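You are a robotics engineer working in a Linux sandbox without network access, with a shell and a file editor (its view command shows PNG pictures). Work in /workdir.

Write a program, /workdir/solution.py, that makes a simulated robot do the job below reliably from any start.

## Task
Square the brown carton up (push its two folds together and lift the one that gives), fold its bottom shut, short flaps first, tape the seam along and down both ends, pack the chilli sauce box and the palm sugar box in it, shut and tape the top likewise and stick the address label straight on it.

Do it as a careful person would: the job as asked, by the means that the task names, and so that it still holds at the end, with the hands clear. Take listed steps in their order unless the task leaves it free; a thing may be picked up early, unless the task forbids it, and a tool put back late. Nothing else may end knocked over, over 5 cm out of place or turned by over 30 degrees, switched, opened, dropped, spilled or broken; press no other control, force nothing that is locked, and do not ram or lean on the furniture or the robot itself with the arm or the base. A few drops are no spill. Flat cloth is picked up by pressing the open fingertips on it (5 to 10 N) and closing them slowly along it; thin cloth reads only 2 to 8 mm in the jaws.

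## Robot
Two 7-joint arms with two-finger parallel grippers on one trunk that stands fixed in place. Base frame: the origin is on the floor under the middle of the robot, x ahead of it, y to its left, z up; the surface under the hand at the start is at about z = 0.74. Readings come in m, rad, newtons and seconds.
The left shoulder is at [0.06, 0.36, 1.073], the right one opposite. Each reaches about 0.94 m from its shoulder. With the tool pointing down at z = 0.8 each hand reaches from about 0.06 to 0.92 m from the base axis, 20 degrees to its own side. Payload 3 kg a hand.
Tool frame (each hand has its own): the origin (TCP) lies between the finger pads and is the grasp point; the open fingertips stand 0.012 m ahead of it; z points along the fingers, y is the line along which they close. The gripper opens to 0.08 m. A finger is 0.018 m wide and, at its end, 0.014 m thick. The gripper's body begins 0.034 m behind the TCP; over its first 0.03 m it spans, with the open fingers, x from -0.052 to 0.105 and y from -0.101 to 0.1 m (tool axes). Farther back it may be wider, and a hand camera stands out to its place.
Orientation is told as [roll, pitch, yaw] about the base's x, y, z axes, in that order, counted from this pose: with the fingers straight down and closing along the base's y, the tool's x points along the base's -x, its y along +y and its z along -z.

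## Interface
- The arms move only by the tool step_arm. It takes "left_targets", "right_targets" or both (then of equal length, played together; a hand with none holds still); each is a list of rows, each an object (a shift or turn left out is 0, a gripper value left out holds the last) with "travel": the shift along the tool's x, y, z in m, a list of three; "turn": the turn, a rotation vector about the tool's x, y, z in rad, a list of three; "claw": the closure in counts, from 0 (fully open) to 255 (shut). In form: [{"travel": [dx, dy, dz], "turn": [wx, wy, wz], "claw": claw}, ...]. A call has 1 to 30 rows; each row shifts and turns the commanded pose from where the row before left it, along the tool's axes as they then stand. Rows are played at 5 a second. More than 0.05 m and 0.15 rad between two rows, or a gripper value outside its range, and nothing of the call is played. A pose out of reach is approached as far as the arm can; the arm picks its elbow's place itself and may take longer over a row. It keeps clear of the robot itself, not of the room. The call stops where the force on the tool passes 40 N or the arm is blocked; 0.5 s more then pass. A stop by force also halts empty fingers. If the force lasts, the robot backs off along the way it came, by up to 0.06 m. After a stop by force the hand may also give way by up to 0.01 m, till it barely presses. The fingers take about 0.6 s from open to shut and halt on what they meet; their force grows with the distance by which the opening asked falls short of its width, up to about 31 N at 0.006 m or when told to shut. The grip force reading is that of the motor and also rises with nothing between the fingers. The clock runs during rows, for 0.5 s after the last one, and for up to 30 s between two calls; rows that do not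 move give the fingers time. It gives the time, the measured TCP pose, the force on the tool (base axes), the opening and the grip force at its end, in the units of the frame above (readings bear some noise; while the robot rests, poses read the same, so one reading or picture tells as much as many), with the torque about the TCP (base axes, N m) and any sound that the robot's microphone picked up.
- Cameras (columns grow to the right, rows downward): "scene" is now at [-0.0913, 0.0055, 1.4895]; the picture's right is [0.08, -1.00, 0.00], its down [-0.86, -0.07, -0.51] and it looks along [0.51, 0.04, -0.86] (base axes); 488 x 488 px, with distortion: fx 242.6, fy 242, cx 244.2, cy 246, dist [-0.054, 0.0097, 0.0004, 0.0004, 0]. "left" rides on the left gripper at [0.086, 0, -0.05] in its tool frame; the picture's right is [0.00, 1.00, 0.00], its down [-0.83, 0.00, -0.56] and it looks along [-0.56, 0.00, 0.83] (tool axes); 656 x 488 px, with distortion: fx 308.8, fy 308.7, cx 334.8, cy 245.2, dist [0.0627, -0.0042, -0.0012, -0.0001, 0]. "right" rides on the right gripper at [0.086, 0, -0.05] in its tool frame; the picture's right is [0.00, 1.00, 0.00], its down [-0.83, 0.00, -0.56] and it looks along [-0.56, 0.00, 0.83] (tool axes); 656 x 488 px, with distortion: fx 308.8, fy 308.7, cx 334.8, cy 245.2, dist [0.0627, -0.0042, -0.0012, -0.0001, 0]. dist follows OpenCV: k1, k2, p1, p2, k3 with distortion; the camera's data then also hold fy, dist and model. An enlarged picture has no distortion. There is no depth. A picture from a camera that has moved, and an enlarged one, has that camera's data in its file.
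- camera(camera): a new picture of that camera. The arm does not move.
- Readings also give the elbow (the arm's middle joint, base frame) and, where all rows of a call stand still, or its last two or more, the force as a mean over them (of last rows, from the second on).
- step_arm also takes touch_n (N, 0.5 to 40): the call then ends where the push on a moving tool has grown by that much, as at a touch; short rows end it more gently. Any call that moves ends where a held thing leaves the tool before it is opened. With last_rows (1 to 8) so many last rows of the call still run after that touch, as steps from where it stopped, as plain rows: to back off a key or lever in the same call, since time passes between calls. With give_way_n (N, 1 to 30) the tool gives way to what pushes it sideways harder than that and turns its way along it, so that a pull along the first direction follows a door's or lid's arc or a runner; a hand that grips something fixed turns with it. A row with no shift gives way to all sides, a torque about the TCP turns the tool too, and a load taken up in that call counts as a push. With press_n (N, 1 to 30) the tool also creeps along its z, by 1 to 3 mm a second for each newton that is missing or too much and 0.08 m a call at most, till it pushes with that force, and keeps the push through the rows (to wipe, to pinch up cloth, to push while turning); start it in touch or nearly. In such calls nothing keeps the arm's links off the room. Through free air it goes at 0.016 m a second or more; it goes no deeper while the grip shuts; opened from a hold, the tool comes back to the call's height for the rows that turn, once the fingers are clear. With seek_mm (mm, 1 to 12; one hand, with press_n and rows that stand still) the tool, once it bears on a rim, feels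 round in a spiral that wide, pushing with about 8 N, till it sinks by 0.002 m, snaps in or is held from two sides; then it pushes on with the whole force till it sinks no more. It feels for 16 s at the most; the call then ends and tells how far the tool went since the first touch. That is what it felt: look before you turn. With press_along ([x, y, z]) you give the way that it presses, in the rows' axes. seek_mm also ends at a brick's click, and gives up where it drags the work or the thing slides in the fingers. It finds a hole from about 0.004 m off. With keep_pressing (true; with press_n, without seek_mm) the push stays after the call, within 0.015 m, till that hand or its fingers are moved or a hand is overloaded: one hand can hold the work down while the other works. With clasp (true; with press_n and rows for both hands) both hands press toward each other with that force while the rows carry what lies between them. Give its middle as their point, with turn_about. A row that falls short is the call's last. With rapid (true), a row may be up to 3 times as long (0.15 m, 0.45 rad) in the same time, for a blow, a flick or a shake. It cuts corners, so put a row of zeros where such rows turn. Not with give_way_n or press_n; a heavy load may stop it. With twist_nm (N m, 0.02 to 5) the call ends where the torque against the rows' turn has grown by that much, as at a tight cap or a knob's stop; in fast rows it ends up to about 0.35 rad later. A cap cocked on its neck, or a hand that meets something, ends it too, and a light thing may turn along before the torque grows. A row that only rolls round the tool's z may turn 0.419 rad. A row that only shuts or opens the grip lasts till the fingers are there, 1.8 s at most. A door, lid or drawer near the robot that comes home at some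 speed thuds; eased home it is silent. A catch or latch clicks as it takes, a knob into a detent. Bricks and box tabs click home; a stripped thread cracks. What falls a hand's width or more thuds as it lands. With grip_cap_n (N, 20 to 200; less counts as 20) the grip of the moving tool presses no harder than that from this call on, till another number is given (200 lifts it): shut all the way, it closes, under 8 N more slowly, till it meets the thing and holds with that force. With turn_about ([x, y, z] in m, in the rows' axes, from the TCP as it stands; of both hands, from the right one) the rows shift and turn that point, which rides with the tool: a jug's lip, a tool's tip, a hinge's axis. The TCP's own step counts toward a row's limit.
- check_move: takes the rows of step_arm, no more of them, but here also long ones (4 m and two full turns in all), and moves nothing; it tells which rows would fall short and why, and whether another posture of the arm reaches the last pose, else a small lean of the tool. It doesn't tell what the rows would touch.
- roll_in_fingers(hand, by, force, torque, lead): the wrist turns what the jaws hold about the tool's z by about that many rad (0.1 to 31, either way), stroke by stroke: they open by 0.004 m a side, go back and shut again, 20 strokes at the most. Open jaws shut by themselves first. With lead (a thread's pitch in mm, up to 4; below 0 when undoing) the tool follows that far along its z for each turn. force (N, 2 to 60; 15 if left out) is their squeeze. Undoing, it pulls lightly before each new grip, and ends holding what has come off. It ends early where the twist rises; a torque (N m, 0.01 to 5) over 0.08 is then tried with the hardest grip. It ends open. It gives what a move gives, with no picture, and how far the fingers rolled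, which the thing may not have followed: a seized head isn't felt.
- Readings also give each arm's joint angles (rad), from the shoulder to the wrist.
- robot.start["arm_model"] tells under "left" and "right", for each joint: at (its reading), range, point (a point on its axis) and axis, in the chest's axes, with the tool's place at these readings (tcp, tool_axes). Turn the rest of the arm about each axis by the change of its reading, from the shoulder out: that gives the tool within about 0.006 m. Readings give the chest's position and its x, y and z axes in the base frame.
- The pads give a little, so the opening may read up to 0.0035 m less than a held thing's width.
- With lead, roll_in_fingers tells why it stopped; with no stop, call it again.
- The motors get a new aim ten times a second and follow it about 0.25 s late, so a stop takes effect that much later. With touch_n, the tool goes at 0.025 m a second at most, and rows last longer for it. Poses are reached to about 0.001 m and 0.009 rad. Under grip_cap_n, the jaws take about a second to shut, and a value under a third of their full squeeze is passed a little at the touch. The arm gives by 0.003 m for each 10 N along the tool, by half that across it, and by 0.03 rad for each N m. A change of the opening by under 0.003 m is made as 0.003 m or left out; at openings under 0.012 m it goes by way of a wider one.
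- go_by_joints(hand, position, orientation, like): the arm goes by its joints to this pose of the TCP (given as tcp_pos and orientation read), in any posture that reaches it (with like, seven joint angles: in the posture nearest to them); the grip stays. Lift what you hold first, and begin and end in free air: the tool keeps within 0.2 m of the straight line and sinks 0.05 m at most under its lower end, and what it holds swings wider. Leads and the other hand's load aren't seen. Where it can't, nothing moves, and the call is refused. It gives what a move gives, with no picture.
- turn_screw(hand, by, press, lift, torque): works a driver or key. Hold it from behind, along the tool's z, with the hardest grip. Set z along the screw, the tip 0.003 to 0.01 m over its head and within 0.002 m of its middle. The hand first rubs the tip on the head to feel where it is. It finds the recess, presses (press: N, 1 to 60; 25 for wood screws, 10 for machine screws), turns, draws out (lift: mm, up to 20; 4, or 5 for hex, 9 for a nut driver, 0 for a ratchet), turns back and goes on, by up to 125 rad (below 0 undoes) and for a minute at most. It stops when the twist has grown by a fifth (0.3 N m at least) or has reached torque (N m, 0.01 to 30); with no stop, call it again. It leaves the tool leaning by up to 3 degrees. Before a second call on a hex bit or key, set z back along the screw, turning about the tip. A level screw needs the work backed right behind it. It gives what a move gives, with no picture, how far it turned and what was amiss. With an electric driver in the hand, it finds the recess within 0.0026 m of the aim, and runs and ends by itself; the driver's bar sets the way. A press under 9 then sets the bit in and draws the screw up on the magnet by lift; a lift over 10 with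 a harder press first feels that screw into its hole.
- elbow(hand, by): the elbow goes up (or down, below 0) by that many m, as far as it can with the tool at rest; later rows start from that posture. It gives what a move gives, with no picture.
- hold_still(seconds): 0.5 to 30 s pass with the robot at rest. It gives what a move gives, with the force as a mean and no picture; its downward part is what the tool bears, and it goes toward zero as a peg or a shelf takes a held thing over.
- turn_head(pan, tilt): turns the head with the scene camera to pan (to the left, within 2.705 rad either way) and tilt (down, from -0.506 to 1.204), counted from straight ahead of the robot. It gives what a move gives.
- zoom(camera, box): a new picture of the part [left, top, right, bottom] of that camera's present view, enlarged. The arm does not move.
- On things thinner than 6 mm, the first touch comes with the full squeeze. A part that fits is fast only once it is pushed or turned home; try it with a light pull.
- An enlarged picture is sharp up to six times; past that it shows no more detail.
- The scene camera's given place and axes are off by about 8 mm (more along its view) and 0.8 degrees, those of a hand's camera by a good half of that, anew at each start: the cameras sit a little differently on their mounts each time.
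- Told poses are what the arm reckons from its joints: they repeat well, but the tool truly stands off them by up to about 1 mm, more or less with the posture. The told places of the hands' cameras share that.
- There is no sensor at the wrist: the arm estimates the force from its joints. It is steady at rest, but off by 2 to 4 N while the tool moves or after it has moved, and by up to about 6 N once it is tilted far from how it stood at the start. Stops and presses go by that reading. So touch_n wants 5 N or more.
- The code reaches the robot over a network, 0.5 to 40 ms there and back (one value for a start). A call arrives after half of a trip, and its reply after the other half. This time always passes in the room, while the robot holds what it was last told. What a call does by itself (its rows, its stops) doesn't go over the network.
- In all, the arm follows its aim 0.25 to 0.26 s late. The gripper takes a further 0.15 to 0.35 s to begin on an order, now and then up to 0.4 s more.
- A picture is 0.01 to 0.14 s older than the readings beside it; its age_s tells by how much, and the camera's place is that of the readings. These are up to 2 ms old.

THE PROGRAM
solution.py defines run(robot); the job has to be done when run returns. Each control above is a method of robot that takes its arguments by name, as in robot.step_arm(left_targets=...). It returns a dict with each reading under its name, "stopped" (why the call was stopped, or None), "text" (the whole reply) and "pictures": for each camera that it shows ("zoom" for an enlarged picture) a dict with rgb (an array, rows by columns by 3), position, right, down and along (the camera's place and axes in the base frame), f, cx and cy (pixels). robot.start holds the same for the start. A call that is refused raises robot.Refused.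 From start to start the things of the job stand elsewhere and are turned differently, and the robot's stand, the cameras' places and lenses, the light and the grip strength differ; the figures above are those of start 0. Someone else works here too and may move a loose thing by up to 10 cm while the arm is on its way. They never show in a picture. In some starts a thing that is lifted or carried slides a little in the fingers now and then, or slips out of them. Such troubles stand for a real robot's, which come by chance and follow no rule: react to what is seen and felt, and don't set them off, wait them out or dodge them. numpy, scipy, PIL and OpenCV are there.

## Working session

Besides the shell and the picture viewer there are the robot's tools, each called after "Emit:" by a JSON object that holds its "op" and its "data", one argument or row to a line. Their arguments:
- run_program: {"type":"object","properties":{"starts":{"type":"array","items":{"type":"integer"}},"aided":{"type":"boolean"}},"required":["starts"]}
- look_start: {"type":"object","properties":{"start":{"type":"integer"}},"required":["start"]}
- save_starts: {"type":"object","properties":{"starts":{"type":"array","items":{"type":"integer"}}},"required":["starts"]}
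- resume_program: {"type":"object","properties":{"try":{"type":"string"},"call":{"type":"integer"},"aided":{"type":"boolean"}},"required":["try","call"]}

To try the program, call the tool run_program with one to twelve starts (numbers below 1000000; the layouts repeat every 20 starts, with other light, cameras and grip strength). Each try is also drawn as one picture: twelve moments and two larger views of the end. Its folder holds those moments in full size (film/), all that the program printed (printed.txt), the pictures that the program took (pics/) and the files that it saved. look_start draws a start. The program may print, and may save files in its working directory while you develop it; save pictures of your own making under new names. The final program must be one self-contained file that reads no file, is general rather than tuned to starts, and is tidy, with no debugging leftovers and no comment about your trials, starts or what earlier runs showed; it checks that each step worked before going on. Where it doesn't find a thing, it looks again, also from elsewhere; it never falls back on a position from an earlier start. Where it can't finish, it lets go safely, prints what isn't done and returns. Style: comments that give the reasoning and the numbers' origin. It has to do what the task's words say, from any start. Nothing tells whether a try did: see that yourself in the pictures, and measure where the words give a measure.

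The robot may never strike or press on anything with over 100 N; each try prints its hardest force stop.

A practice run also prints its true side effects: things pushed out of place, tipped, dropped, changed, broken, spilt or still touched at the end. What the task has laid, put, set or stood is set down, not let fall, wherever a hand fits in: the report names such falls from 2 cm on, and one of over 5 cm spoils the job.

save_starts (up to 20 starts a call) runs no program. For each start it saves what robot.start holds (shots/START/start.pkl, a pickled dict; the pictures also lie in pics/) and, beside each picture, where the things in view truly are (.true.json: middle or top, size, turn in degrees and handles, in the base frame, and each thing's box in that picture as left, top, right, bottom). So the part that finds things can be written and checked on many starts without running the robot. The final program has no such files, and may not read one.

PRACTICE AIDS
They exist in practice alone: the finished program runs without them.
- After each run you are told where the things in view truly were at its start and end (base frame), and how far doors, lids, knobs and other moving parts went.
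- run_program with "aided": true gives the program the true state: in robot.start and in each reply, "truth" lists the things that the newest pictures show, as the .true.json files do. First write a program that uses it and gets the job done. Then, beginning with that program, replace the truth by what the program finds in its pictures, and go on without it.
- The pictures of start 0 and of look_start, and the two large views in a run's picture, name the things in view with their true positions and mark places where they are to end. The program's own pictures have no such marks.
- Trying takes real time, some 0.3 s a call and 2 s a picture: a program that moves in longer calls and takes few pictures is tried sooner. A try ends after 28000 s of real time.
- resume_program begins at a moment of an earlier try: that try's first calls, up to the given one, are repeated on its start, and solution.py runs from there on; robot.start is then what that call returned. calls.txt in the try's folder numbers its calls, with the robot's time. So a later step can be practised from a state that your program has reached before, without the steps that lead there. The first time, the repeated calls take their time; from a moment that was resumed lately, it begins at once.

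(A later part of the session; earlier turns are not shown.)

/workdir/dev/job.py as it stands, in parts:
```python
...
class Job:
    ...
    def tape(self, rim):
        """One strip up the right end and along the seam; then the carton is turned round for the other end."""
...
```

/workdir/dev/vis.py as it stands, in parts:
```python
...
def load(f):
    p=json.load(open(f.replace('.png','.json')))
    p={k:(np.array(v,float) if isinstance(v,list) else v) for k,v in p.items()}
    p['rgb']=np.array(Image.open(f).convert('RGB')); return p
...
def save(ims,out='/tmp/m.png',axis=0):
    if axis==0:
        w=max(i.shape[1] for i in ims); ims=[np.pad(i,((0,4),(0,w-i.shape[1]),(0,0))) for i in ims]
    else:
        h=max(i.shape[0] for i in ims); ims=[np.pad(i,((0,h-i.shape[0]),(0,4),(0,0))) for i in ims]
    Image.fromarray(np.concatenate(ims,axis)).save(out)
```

View /tmp/ends.png

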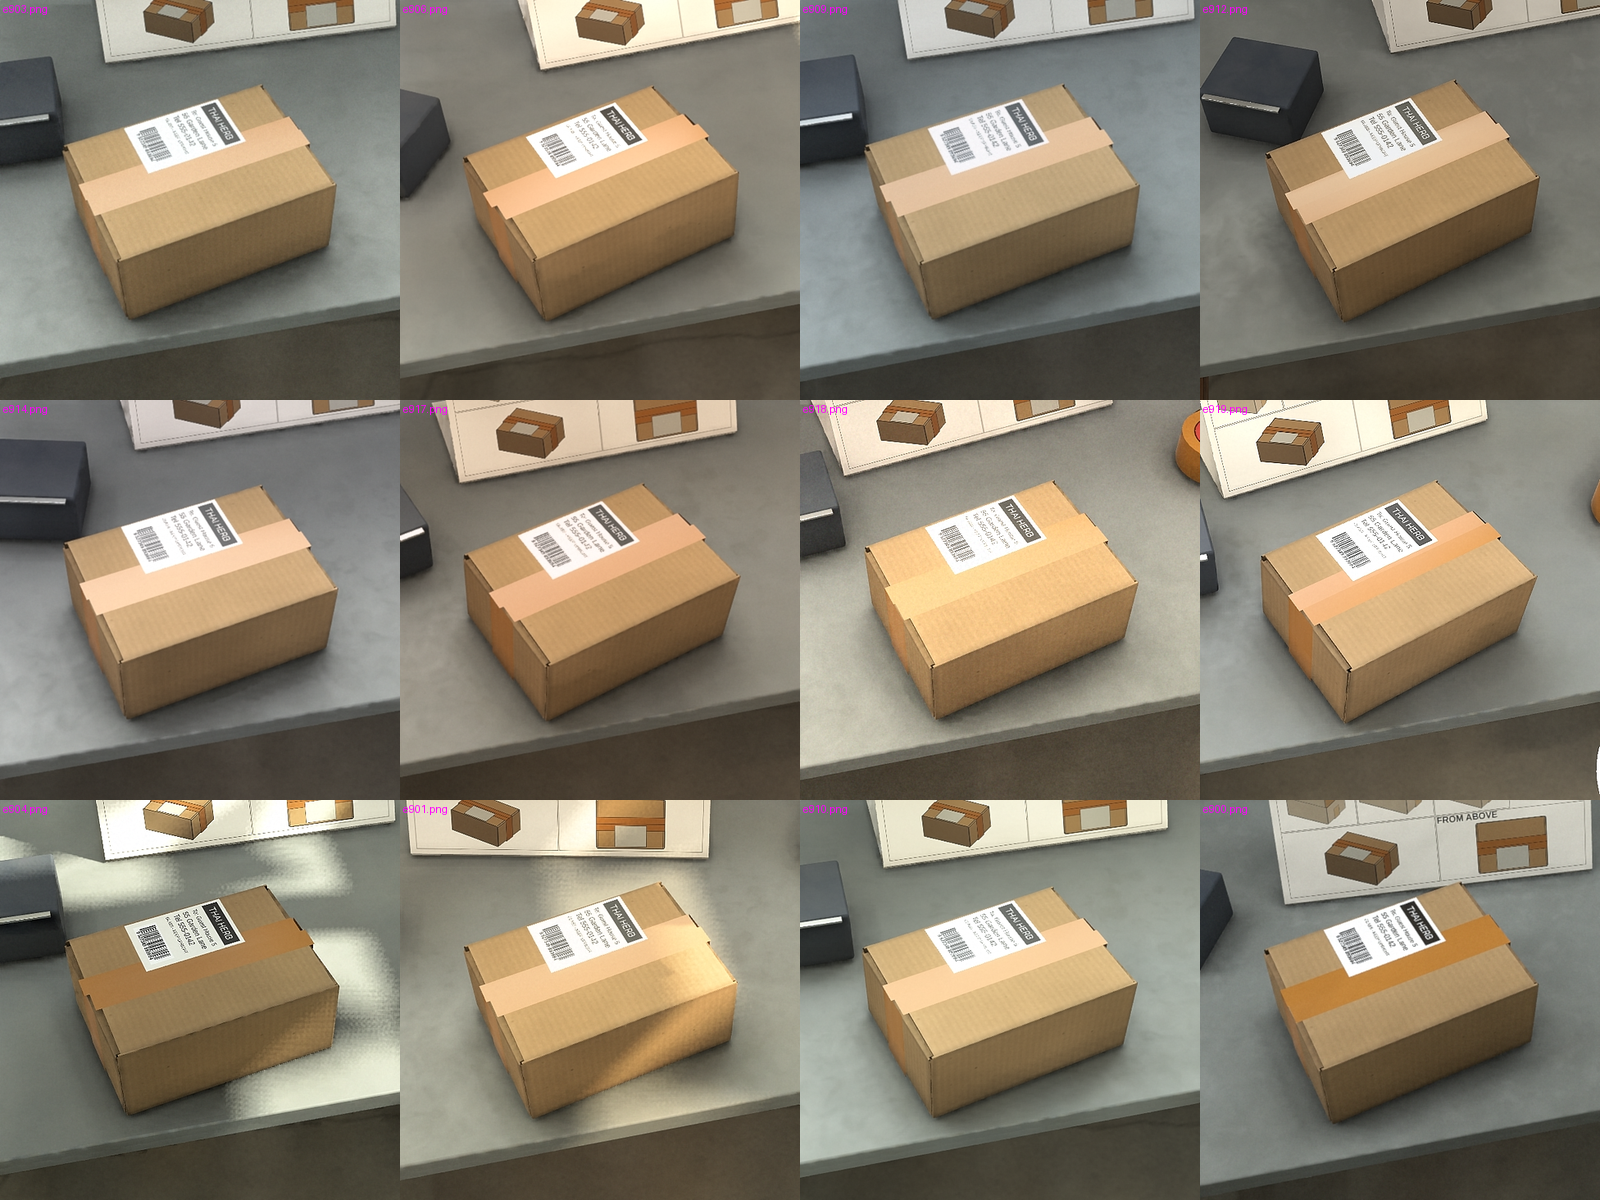

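View /tmp/packs.png

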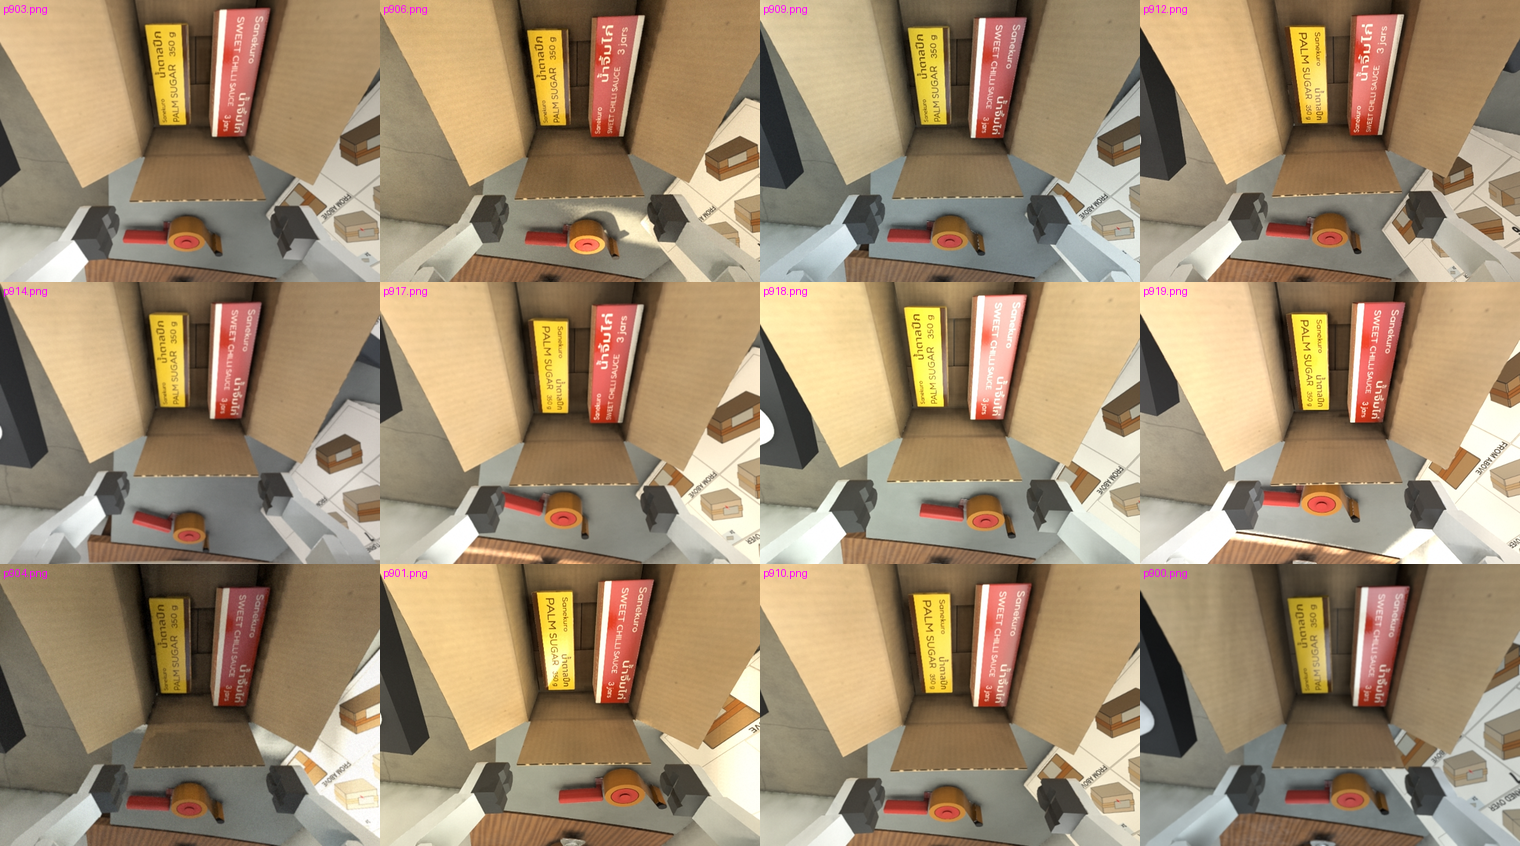

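```bash
cd /workdir; python3 - <<'E'
import json,glob,numpy as np
from PIL import Image,ImageDraw
S=[903,906,909,912,914,917,918,919,904,901,910,900]
j=json.load(open(sorted(glob.glob('runs/128_start904/pics/*right.json'))[-1])); print({k:v for k,v in j.items() if k in('position','along','f')})
rows=[]
for s in S:
    kinds=[];tape=[]
    for f in sorted(glob.glob(f'runs/128_start{s}/pics/*right.json'))[3:]:
        j=json.load(open(f)); p=np.array(j['position']); a=np.array(j['along'])
        k='T' if a[1]>0.55 and a[2]<-0.6 and abs(a[0])<0.3 else 'g' if a[2]<-0.95 else 'D' if abs(a[2]+0.83)<0.02 else '.'
        kinds.append(k)
        if k=='T': tape.append(f[:-4]+'png')
    rows.append(tape); print(s,''.join(kinds),len(glob.glob(f'runs/128_start{s}/pics/*left.png')))
W=max(map(len,rows)); w,h=190,150
im=Image.new('RGB',(2*W*w,6*h))
for i,r in enumerate(rows):
    for k,f in enumerate(r):
        t=Image.open(f).crop((128,60,528,376)).resize((w,h)); ImageDraw.Draw(t).text((2,2),str(S[i]),fill=(255,0,255)); im.paste(t,((i//6*W+k)*w,i%6*h))
im.save('/tmp/tapes.png'); print(im.size)
E
```

```text
{'position': [0.6214, -0.3742, 0.9966], 'along': [-0.1598, 0.6973, -0.6988], 'f': 308.8}
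903 g..DTg..Tg..Tg..T 18
906 g..Tg..Tg..Tg..T 14
909 g..Tg..Tg..Tg..T 14
912 g..Tg..DTg..DTg..T 16
914 g.DTgTg..Tg..DTg..Tg..DDT 16
917 g..Tg..Tg..Tg..T 12
918 g..Tg..Tg..Tg..DT 18
919 g.DDTg..Tg..DTg..TgDDTg..T 13
904 g..Tg..DDTg..TgDDTg..T 14
901 g..Tg..Tg..Tg..T 12
910 g..Tg..Tg..Tg..T 14
900 g..Tg..Tg..Tg..T 12
(2280, 900)
```

View /tmp/tapes.png

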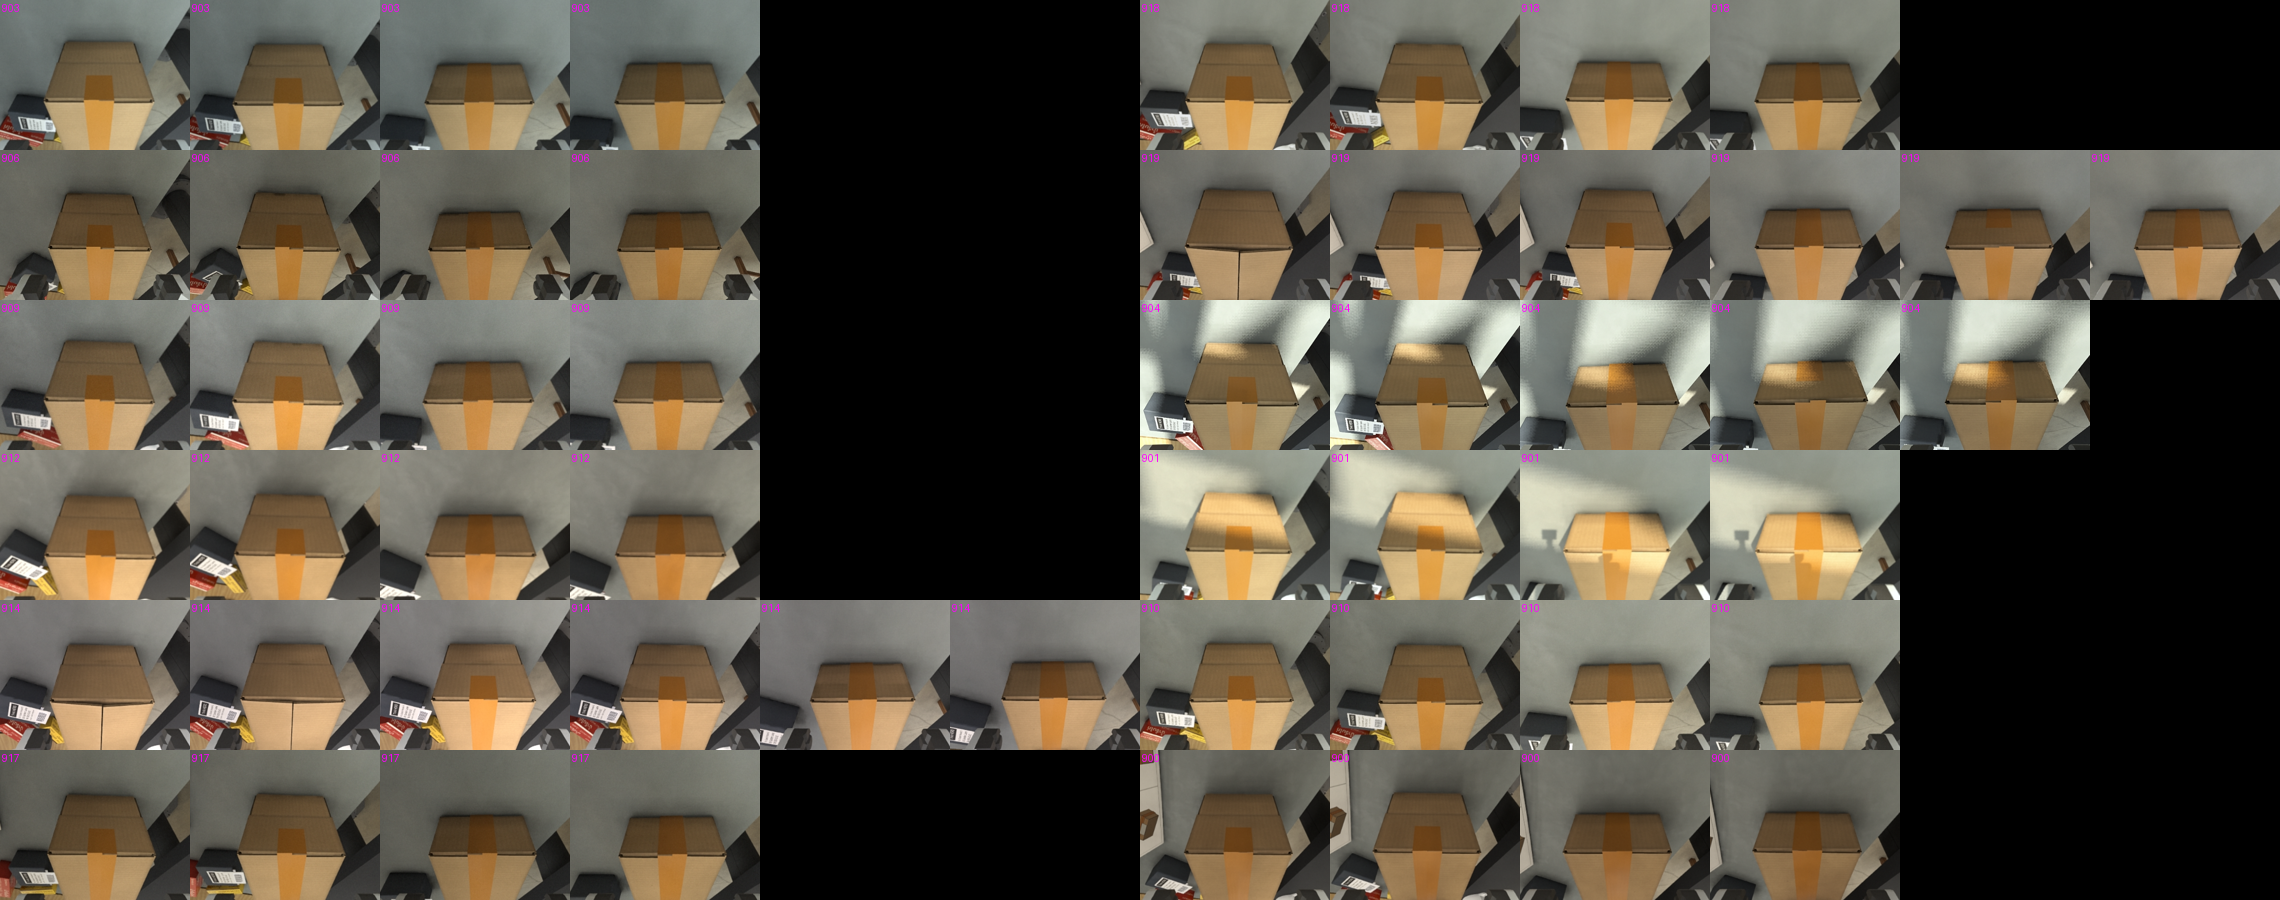

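```bash
cd /workdir; python3 - <<'E'
import json,glob,numpy as np
from PIL import Image,ImageDraw
def sheet(files,cols,w,h,out):
    im=Image.new('RGB',(cols*w,-(-len(files)//cols)*h))
    for i,f in enumerate(files):
        if not f: continue
        t=Image.open(f).resize((w,h)); ImageDraw.Draw(t).text((2,2),f[14:17]+' '+f.split('/')[-1][:3],fill=(255,0,255)); im.paste(t,(i%cols*w,i//cols*h))
    im.save(out)
D=[]
for s in [903,912,914,918,919,904]:
    for f in sorted(glob.glob(f'runs/128_start{s}/pics/*right.json'))[3:]:
        a=json.load(open(f))['along']
        if abs(a[2]+0.83)<0.02: D.append(f[:-4]+'png')
sheet(D,6,250,186,'/tmp/d.png')
Ls=[]
for s in [903,918,912,914,919]:
    r=sorted(glob.glob(f'runs/128_start{s}/pics/*left.png'))[3:-1]; Ls+=r+[None]*(14-len(r))
sheet(Ls,14,140,104,'/tmp/l.png')
E
```

```text
(no output)
```

View /tmp/d.png

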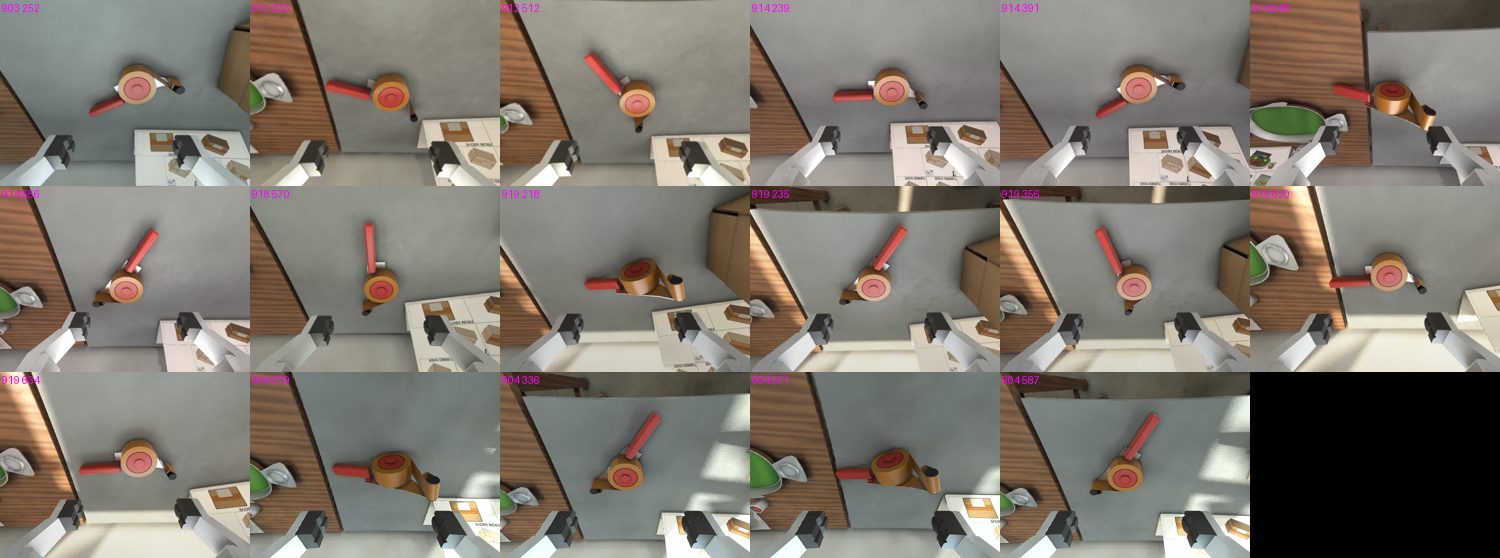

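View /tmp/l.png

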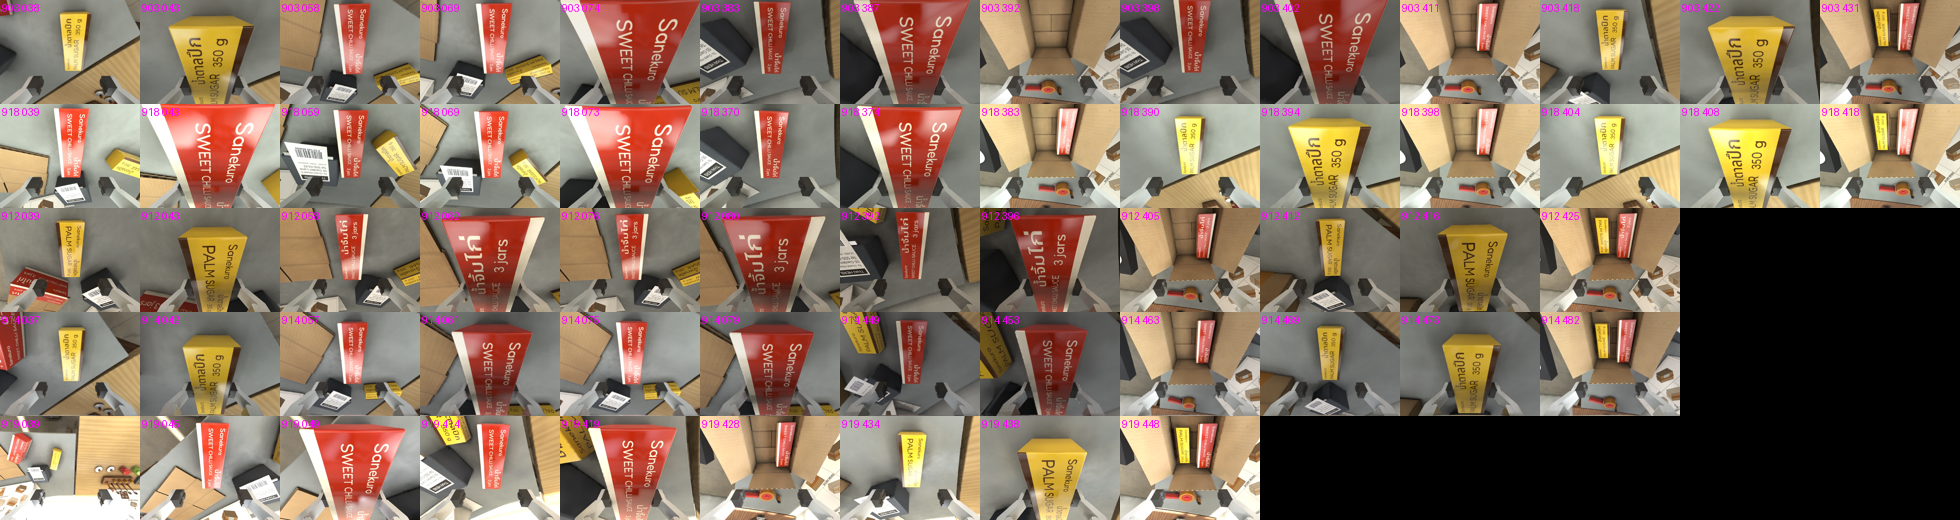

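```bash
cd /workdir; sed -n '/^WRIST_RANGE/,/^def lay_strip/p' solution.py; awk 'length>150' solution.py | wc -l; grep -n -i -E "start [0-9]|trial|run [0-9]|earlier run|debug|TODO" solution.py; cmp solution.py dev/old/final_b.py && echo same
```

```text
WRIST_RANGE = (-100, 175)  # the headings that the right hand reaches as it points down


def reaching(p, yaw):
    """The right hand pointing down at p; beyond 0.75 m it leans, which keeps its wrist in reach and off the back wall."""
    out = at_height(p, 0) - SHOULDER["right"]
    return p, rot(np.cross(out, Z), np.clip(400 * (np.linalg.norm(out) - 0.75), 0, 20)) @ down(yaw)


def pull_gun(arms, place, home):
    """Draw the lying gun toward home, with the shut fingertips pressed on its roll.  Leaning 40 degrees, they reach 0.9 m."""
    out = unit(place.origin - SHOULDER["right"])
    # The camera is on the upper side, as far as the wrist turns, since it would else meet the gun first.
    R = rot(np.cross(out, Z), 40) @ down(np.degrees(np.arctan2(out[1], out[0])) + 155)
    over = place(0.037, 0, 0.875) - TIP * R[:, 2]
    arms.go("right", [(arms.aim["right"][0], down(80), SHUT), (at_height(within("right", over, 0.75), 0.98), R), (over, R)])
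    arms.shift("right", -0.09 * Z, step=0.004, touch_n=12)
    arms.go("right", [arms.aim["right"]] * 5 + [arms.shifted("right", 0.1 * unit(home.origin - place.origin))],
            step=0.005, press_n=12, press_along=(-Z @ R).tolist())
    arms.aim["right"] = arms.pose("right")  # the press has moved it
    arms.shift("right", 0.06 * Z, step=0.02)


def move_gun(arms, place, goal, spot, width):
    """Take the gun from above at `spot` and carry it just over the table; tells whether the wrist allowed all of the turn."""
    heading = wrap(place.yaw - 80) + 80
    yaw = heading if heading < WRIST_RANGE[1] else heading - 180
    pose = reaching(place(spot), yaw)
    arms.go("right", [(arms.aim["right"][0], down(yaw), claw(width + 0.03)),
                      (at_height(within("right", pose[0], 0.8), 0.93), pose[1]), raised(pose, 0.045)])
    if arms.go("right", pose, step=0.005, touch_n=12) or abs(arms.grip("right", SHUT) - width) > 0.007:
        raise Slipped("the gun does not come between the fingers")
    turn = max(goal.yaw - heading, WRIST_RANGE[0] - yaw)
    before = goal.origin - 0.05 * X * (abs(turn) > 30)  # so that it swings clear of the leaflet
    way = [(place.origin, 0), *((before, turn * share) for share in np.linspace(0, 1, 5)), (goal.origin, turn)]
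    way = [reaching(Place(*p[:2], heading + turned)(spot), yaw + turned) for p, turned in way]
    arms.go("right", [raised(pose, 0.012) for pose in way], step=0.03)
    arms.go("right", way[-1], step=0.004)
    return yaw == heading


def tilt_gun(arms, place, edge, angles, lift=0.0):
    """Tilt the held gun about its edge at y = `edge` of `place`, rising by `lift` on the way, and let it go."""
    (p, R), pivot, axis = arms.aim["right"], place(0, edge, TABLE), place.axes @ X
    arms.go("right", [(pivot + tilt @ (p - pivot) + lift * angle / angles[-1] * Z, tilt @ R)
                      for angle in angles for tilt in [rot(axis, angle)]], step=0.01)
    arms.grip("right", OPEN)
    if lift:  # the handle now lies on the lower finger and would follow it: the hand tilts back and sinks till the handle is down
        p, R = arms.aim["right"]
        arms.go("right", [(at_height(p - out * place.axes @ Y, z), rot(axis, -back) @ R)
                          for back, out, z in ((25, 0, 0.815), (45, 0.015, 0.8))], step=0.005)
    arms.shift("right", -0.06 * arms.aim["right"][1][:, 2], step=0.008)


def right_gun(arms, eyes, gun, home):
    """Do the next thing that it takes to get the fallen gun home and face up."""
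    place = eyes.approach("right", gun, lambda place: eyes.look_down("right", place.origin, 0, 1.03))
    if (gun.shape is GUN or gun.shape is GUN_OVER) and np.linalg.norm(place(-0.055, 0, 0) - SHOULDER["right"]) > 0.8:
        pull_gun(arms, place, home)
    elif gun.shape is GUN:
        move_gun(arms, place, home, (-0.055, -0.017, GUN_MID + 0.005), HANDLE_WIDTH)
    elif gun.shape is GUN_OVER:
        # Tilted over the roll's rim, it comes to stand on the roll; the lift keeps the level hand's body off the table.
        # That takes it 0.1 m toward the robot, so it starts from the middle of the table's depth.
        goal = Place(eyes.front + 0.29, home.origin[1], -45)
        if move_gun(arms, place, goal, (-0.06, 0.017, GUN_MID), HANDLE_WIDTH):
            tilt_gun(arms, goal, -0.063, np.arange(10, 81, 10), 0.022)
    else:
        # Held by its roll's top and tilted well past its balance, it sinks onto its plate.  The tilt takes reach,
        # so it is made near the shoulder, and with the wrist going toward the robot.
        side = -1 if gun.shape is GUN_ON_ROLLER else 1
        goal = Place(*within("right", home(0, 0.075 * side, 0), 0.64)[:2], -15 * side)
        if move_gun(arms, place, goal, (0.03, -0.002 * side, 0.833), 0.053):
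            tilt_gun(arms, goal, -0.027 * side, side * np.arange(10, 51, 10))


def lay_strip(arms, carton, rim, grip, until):
1
same
```

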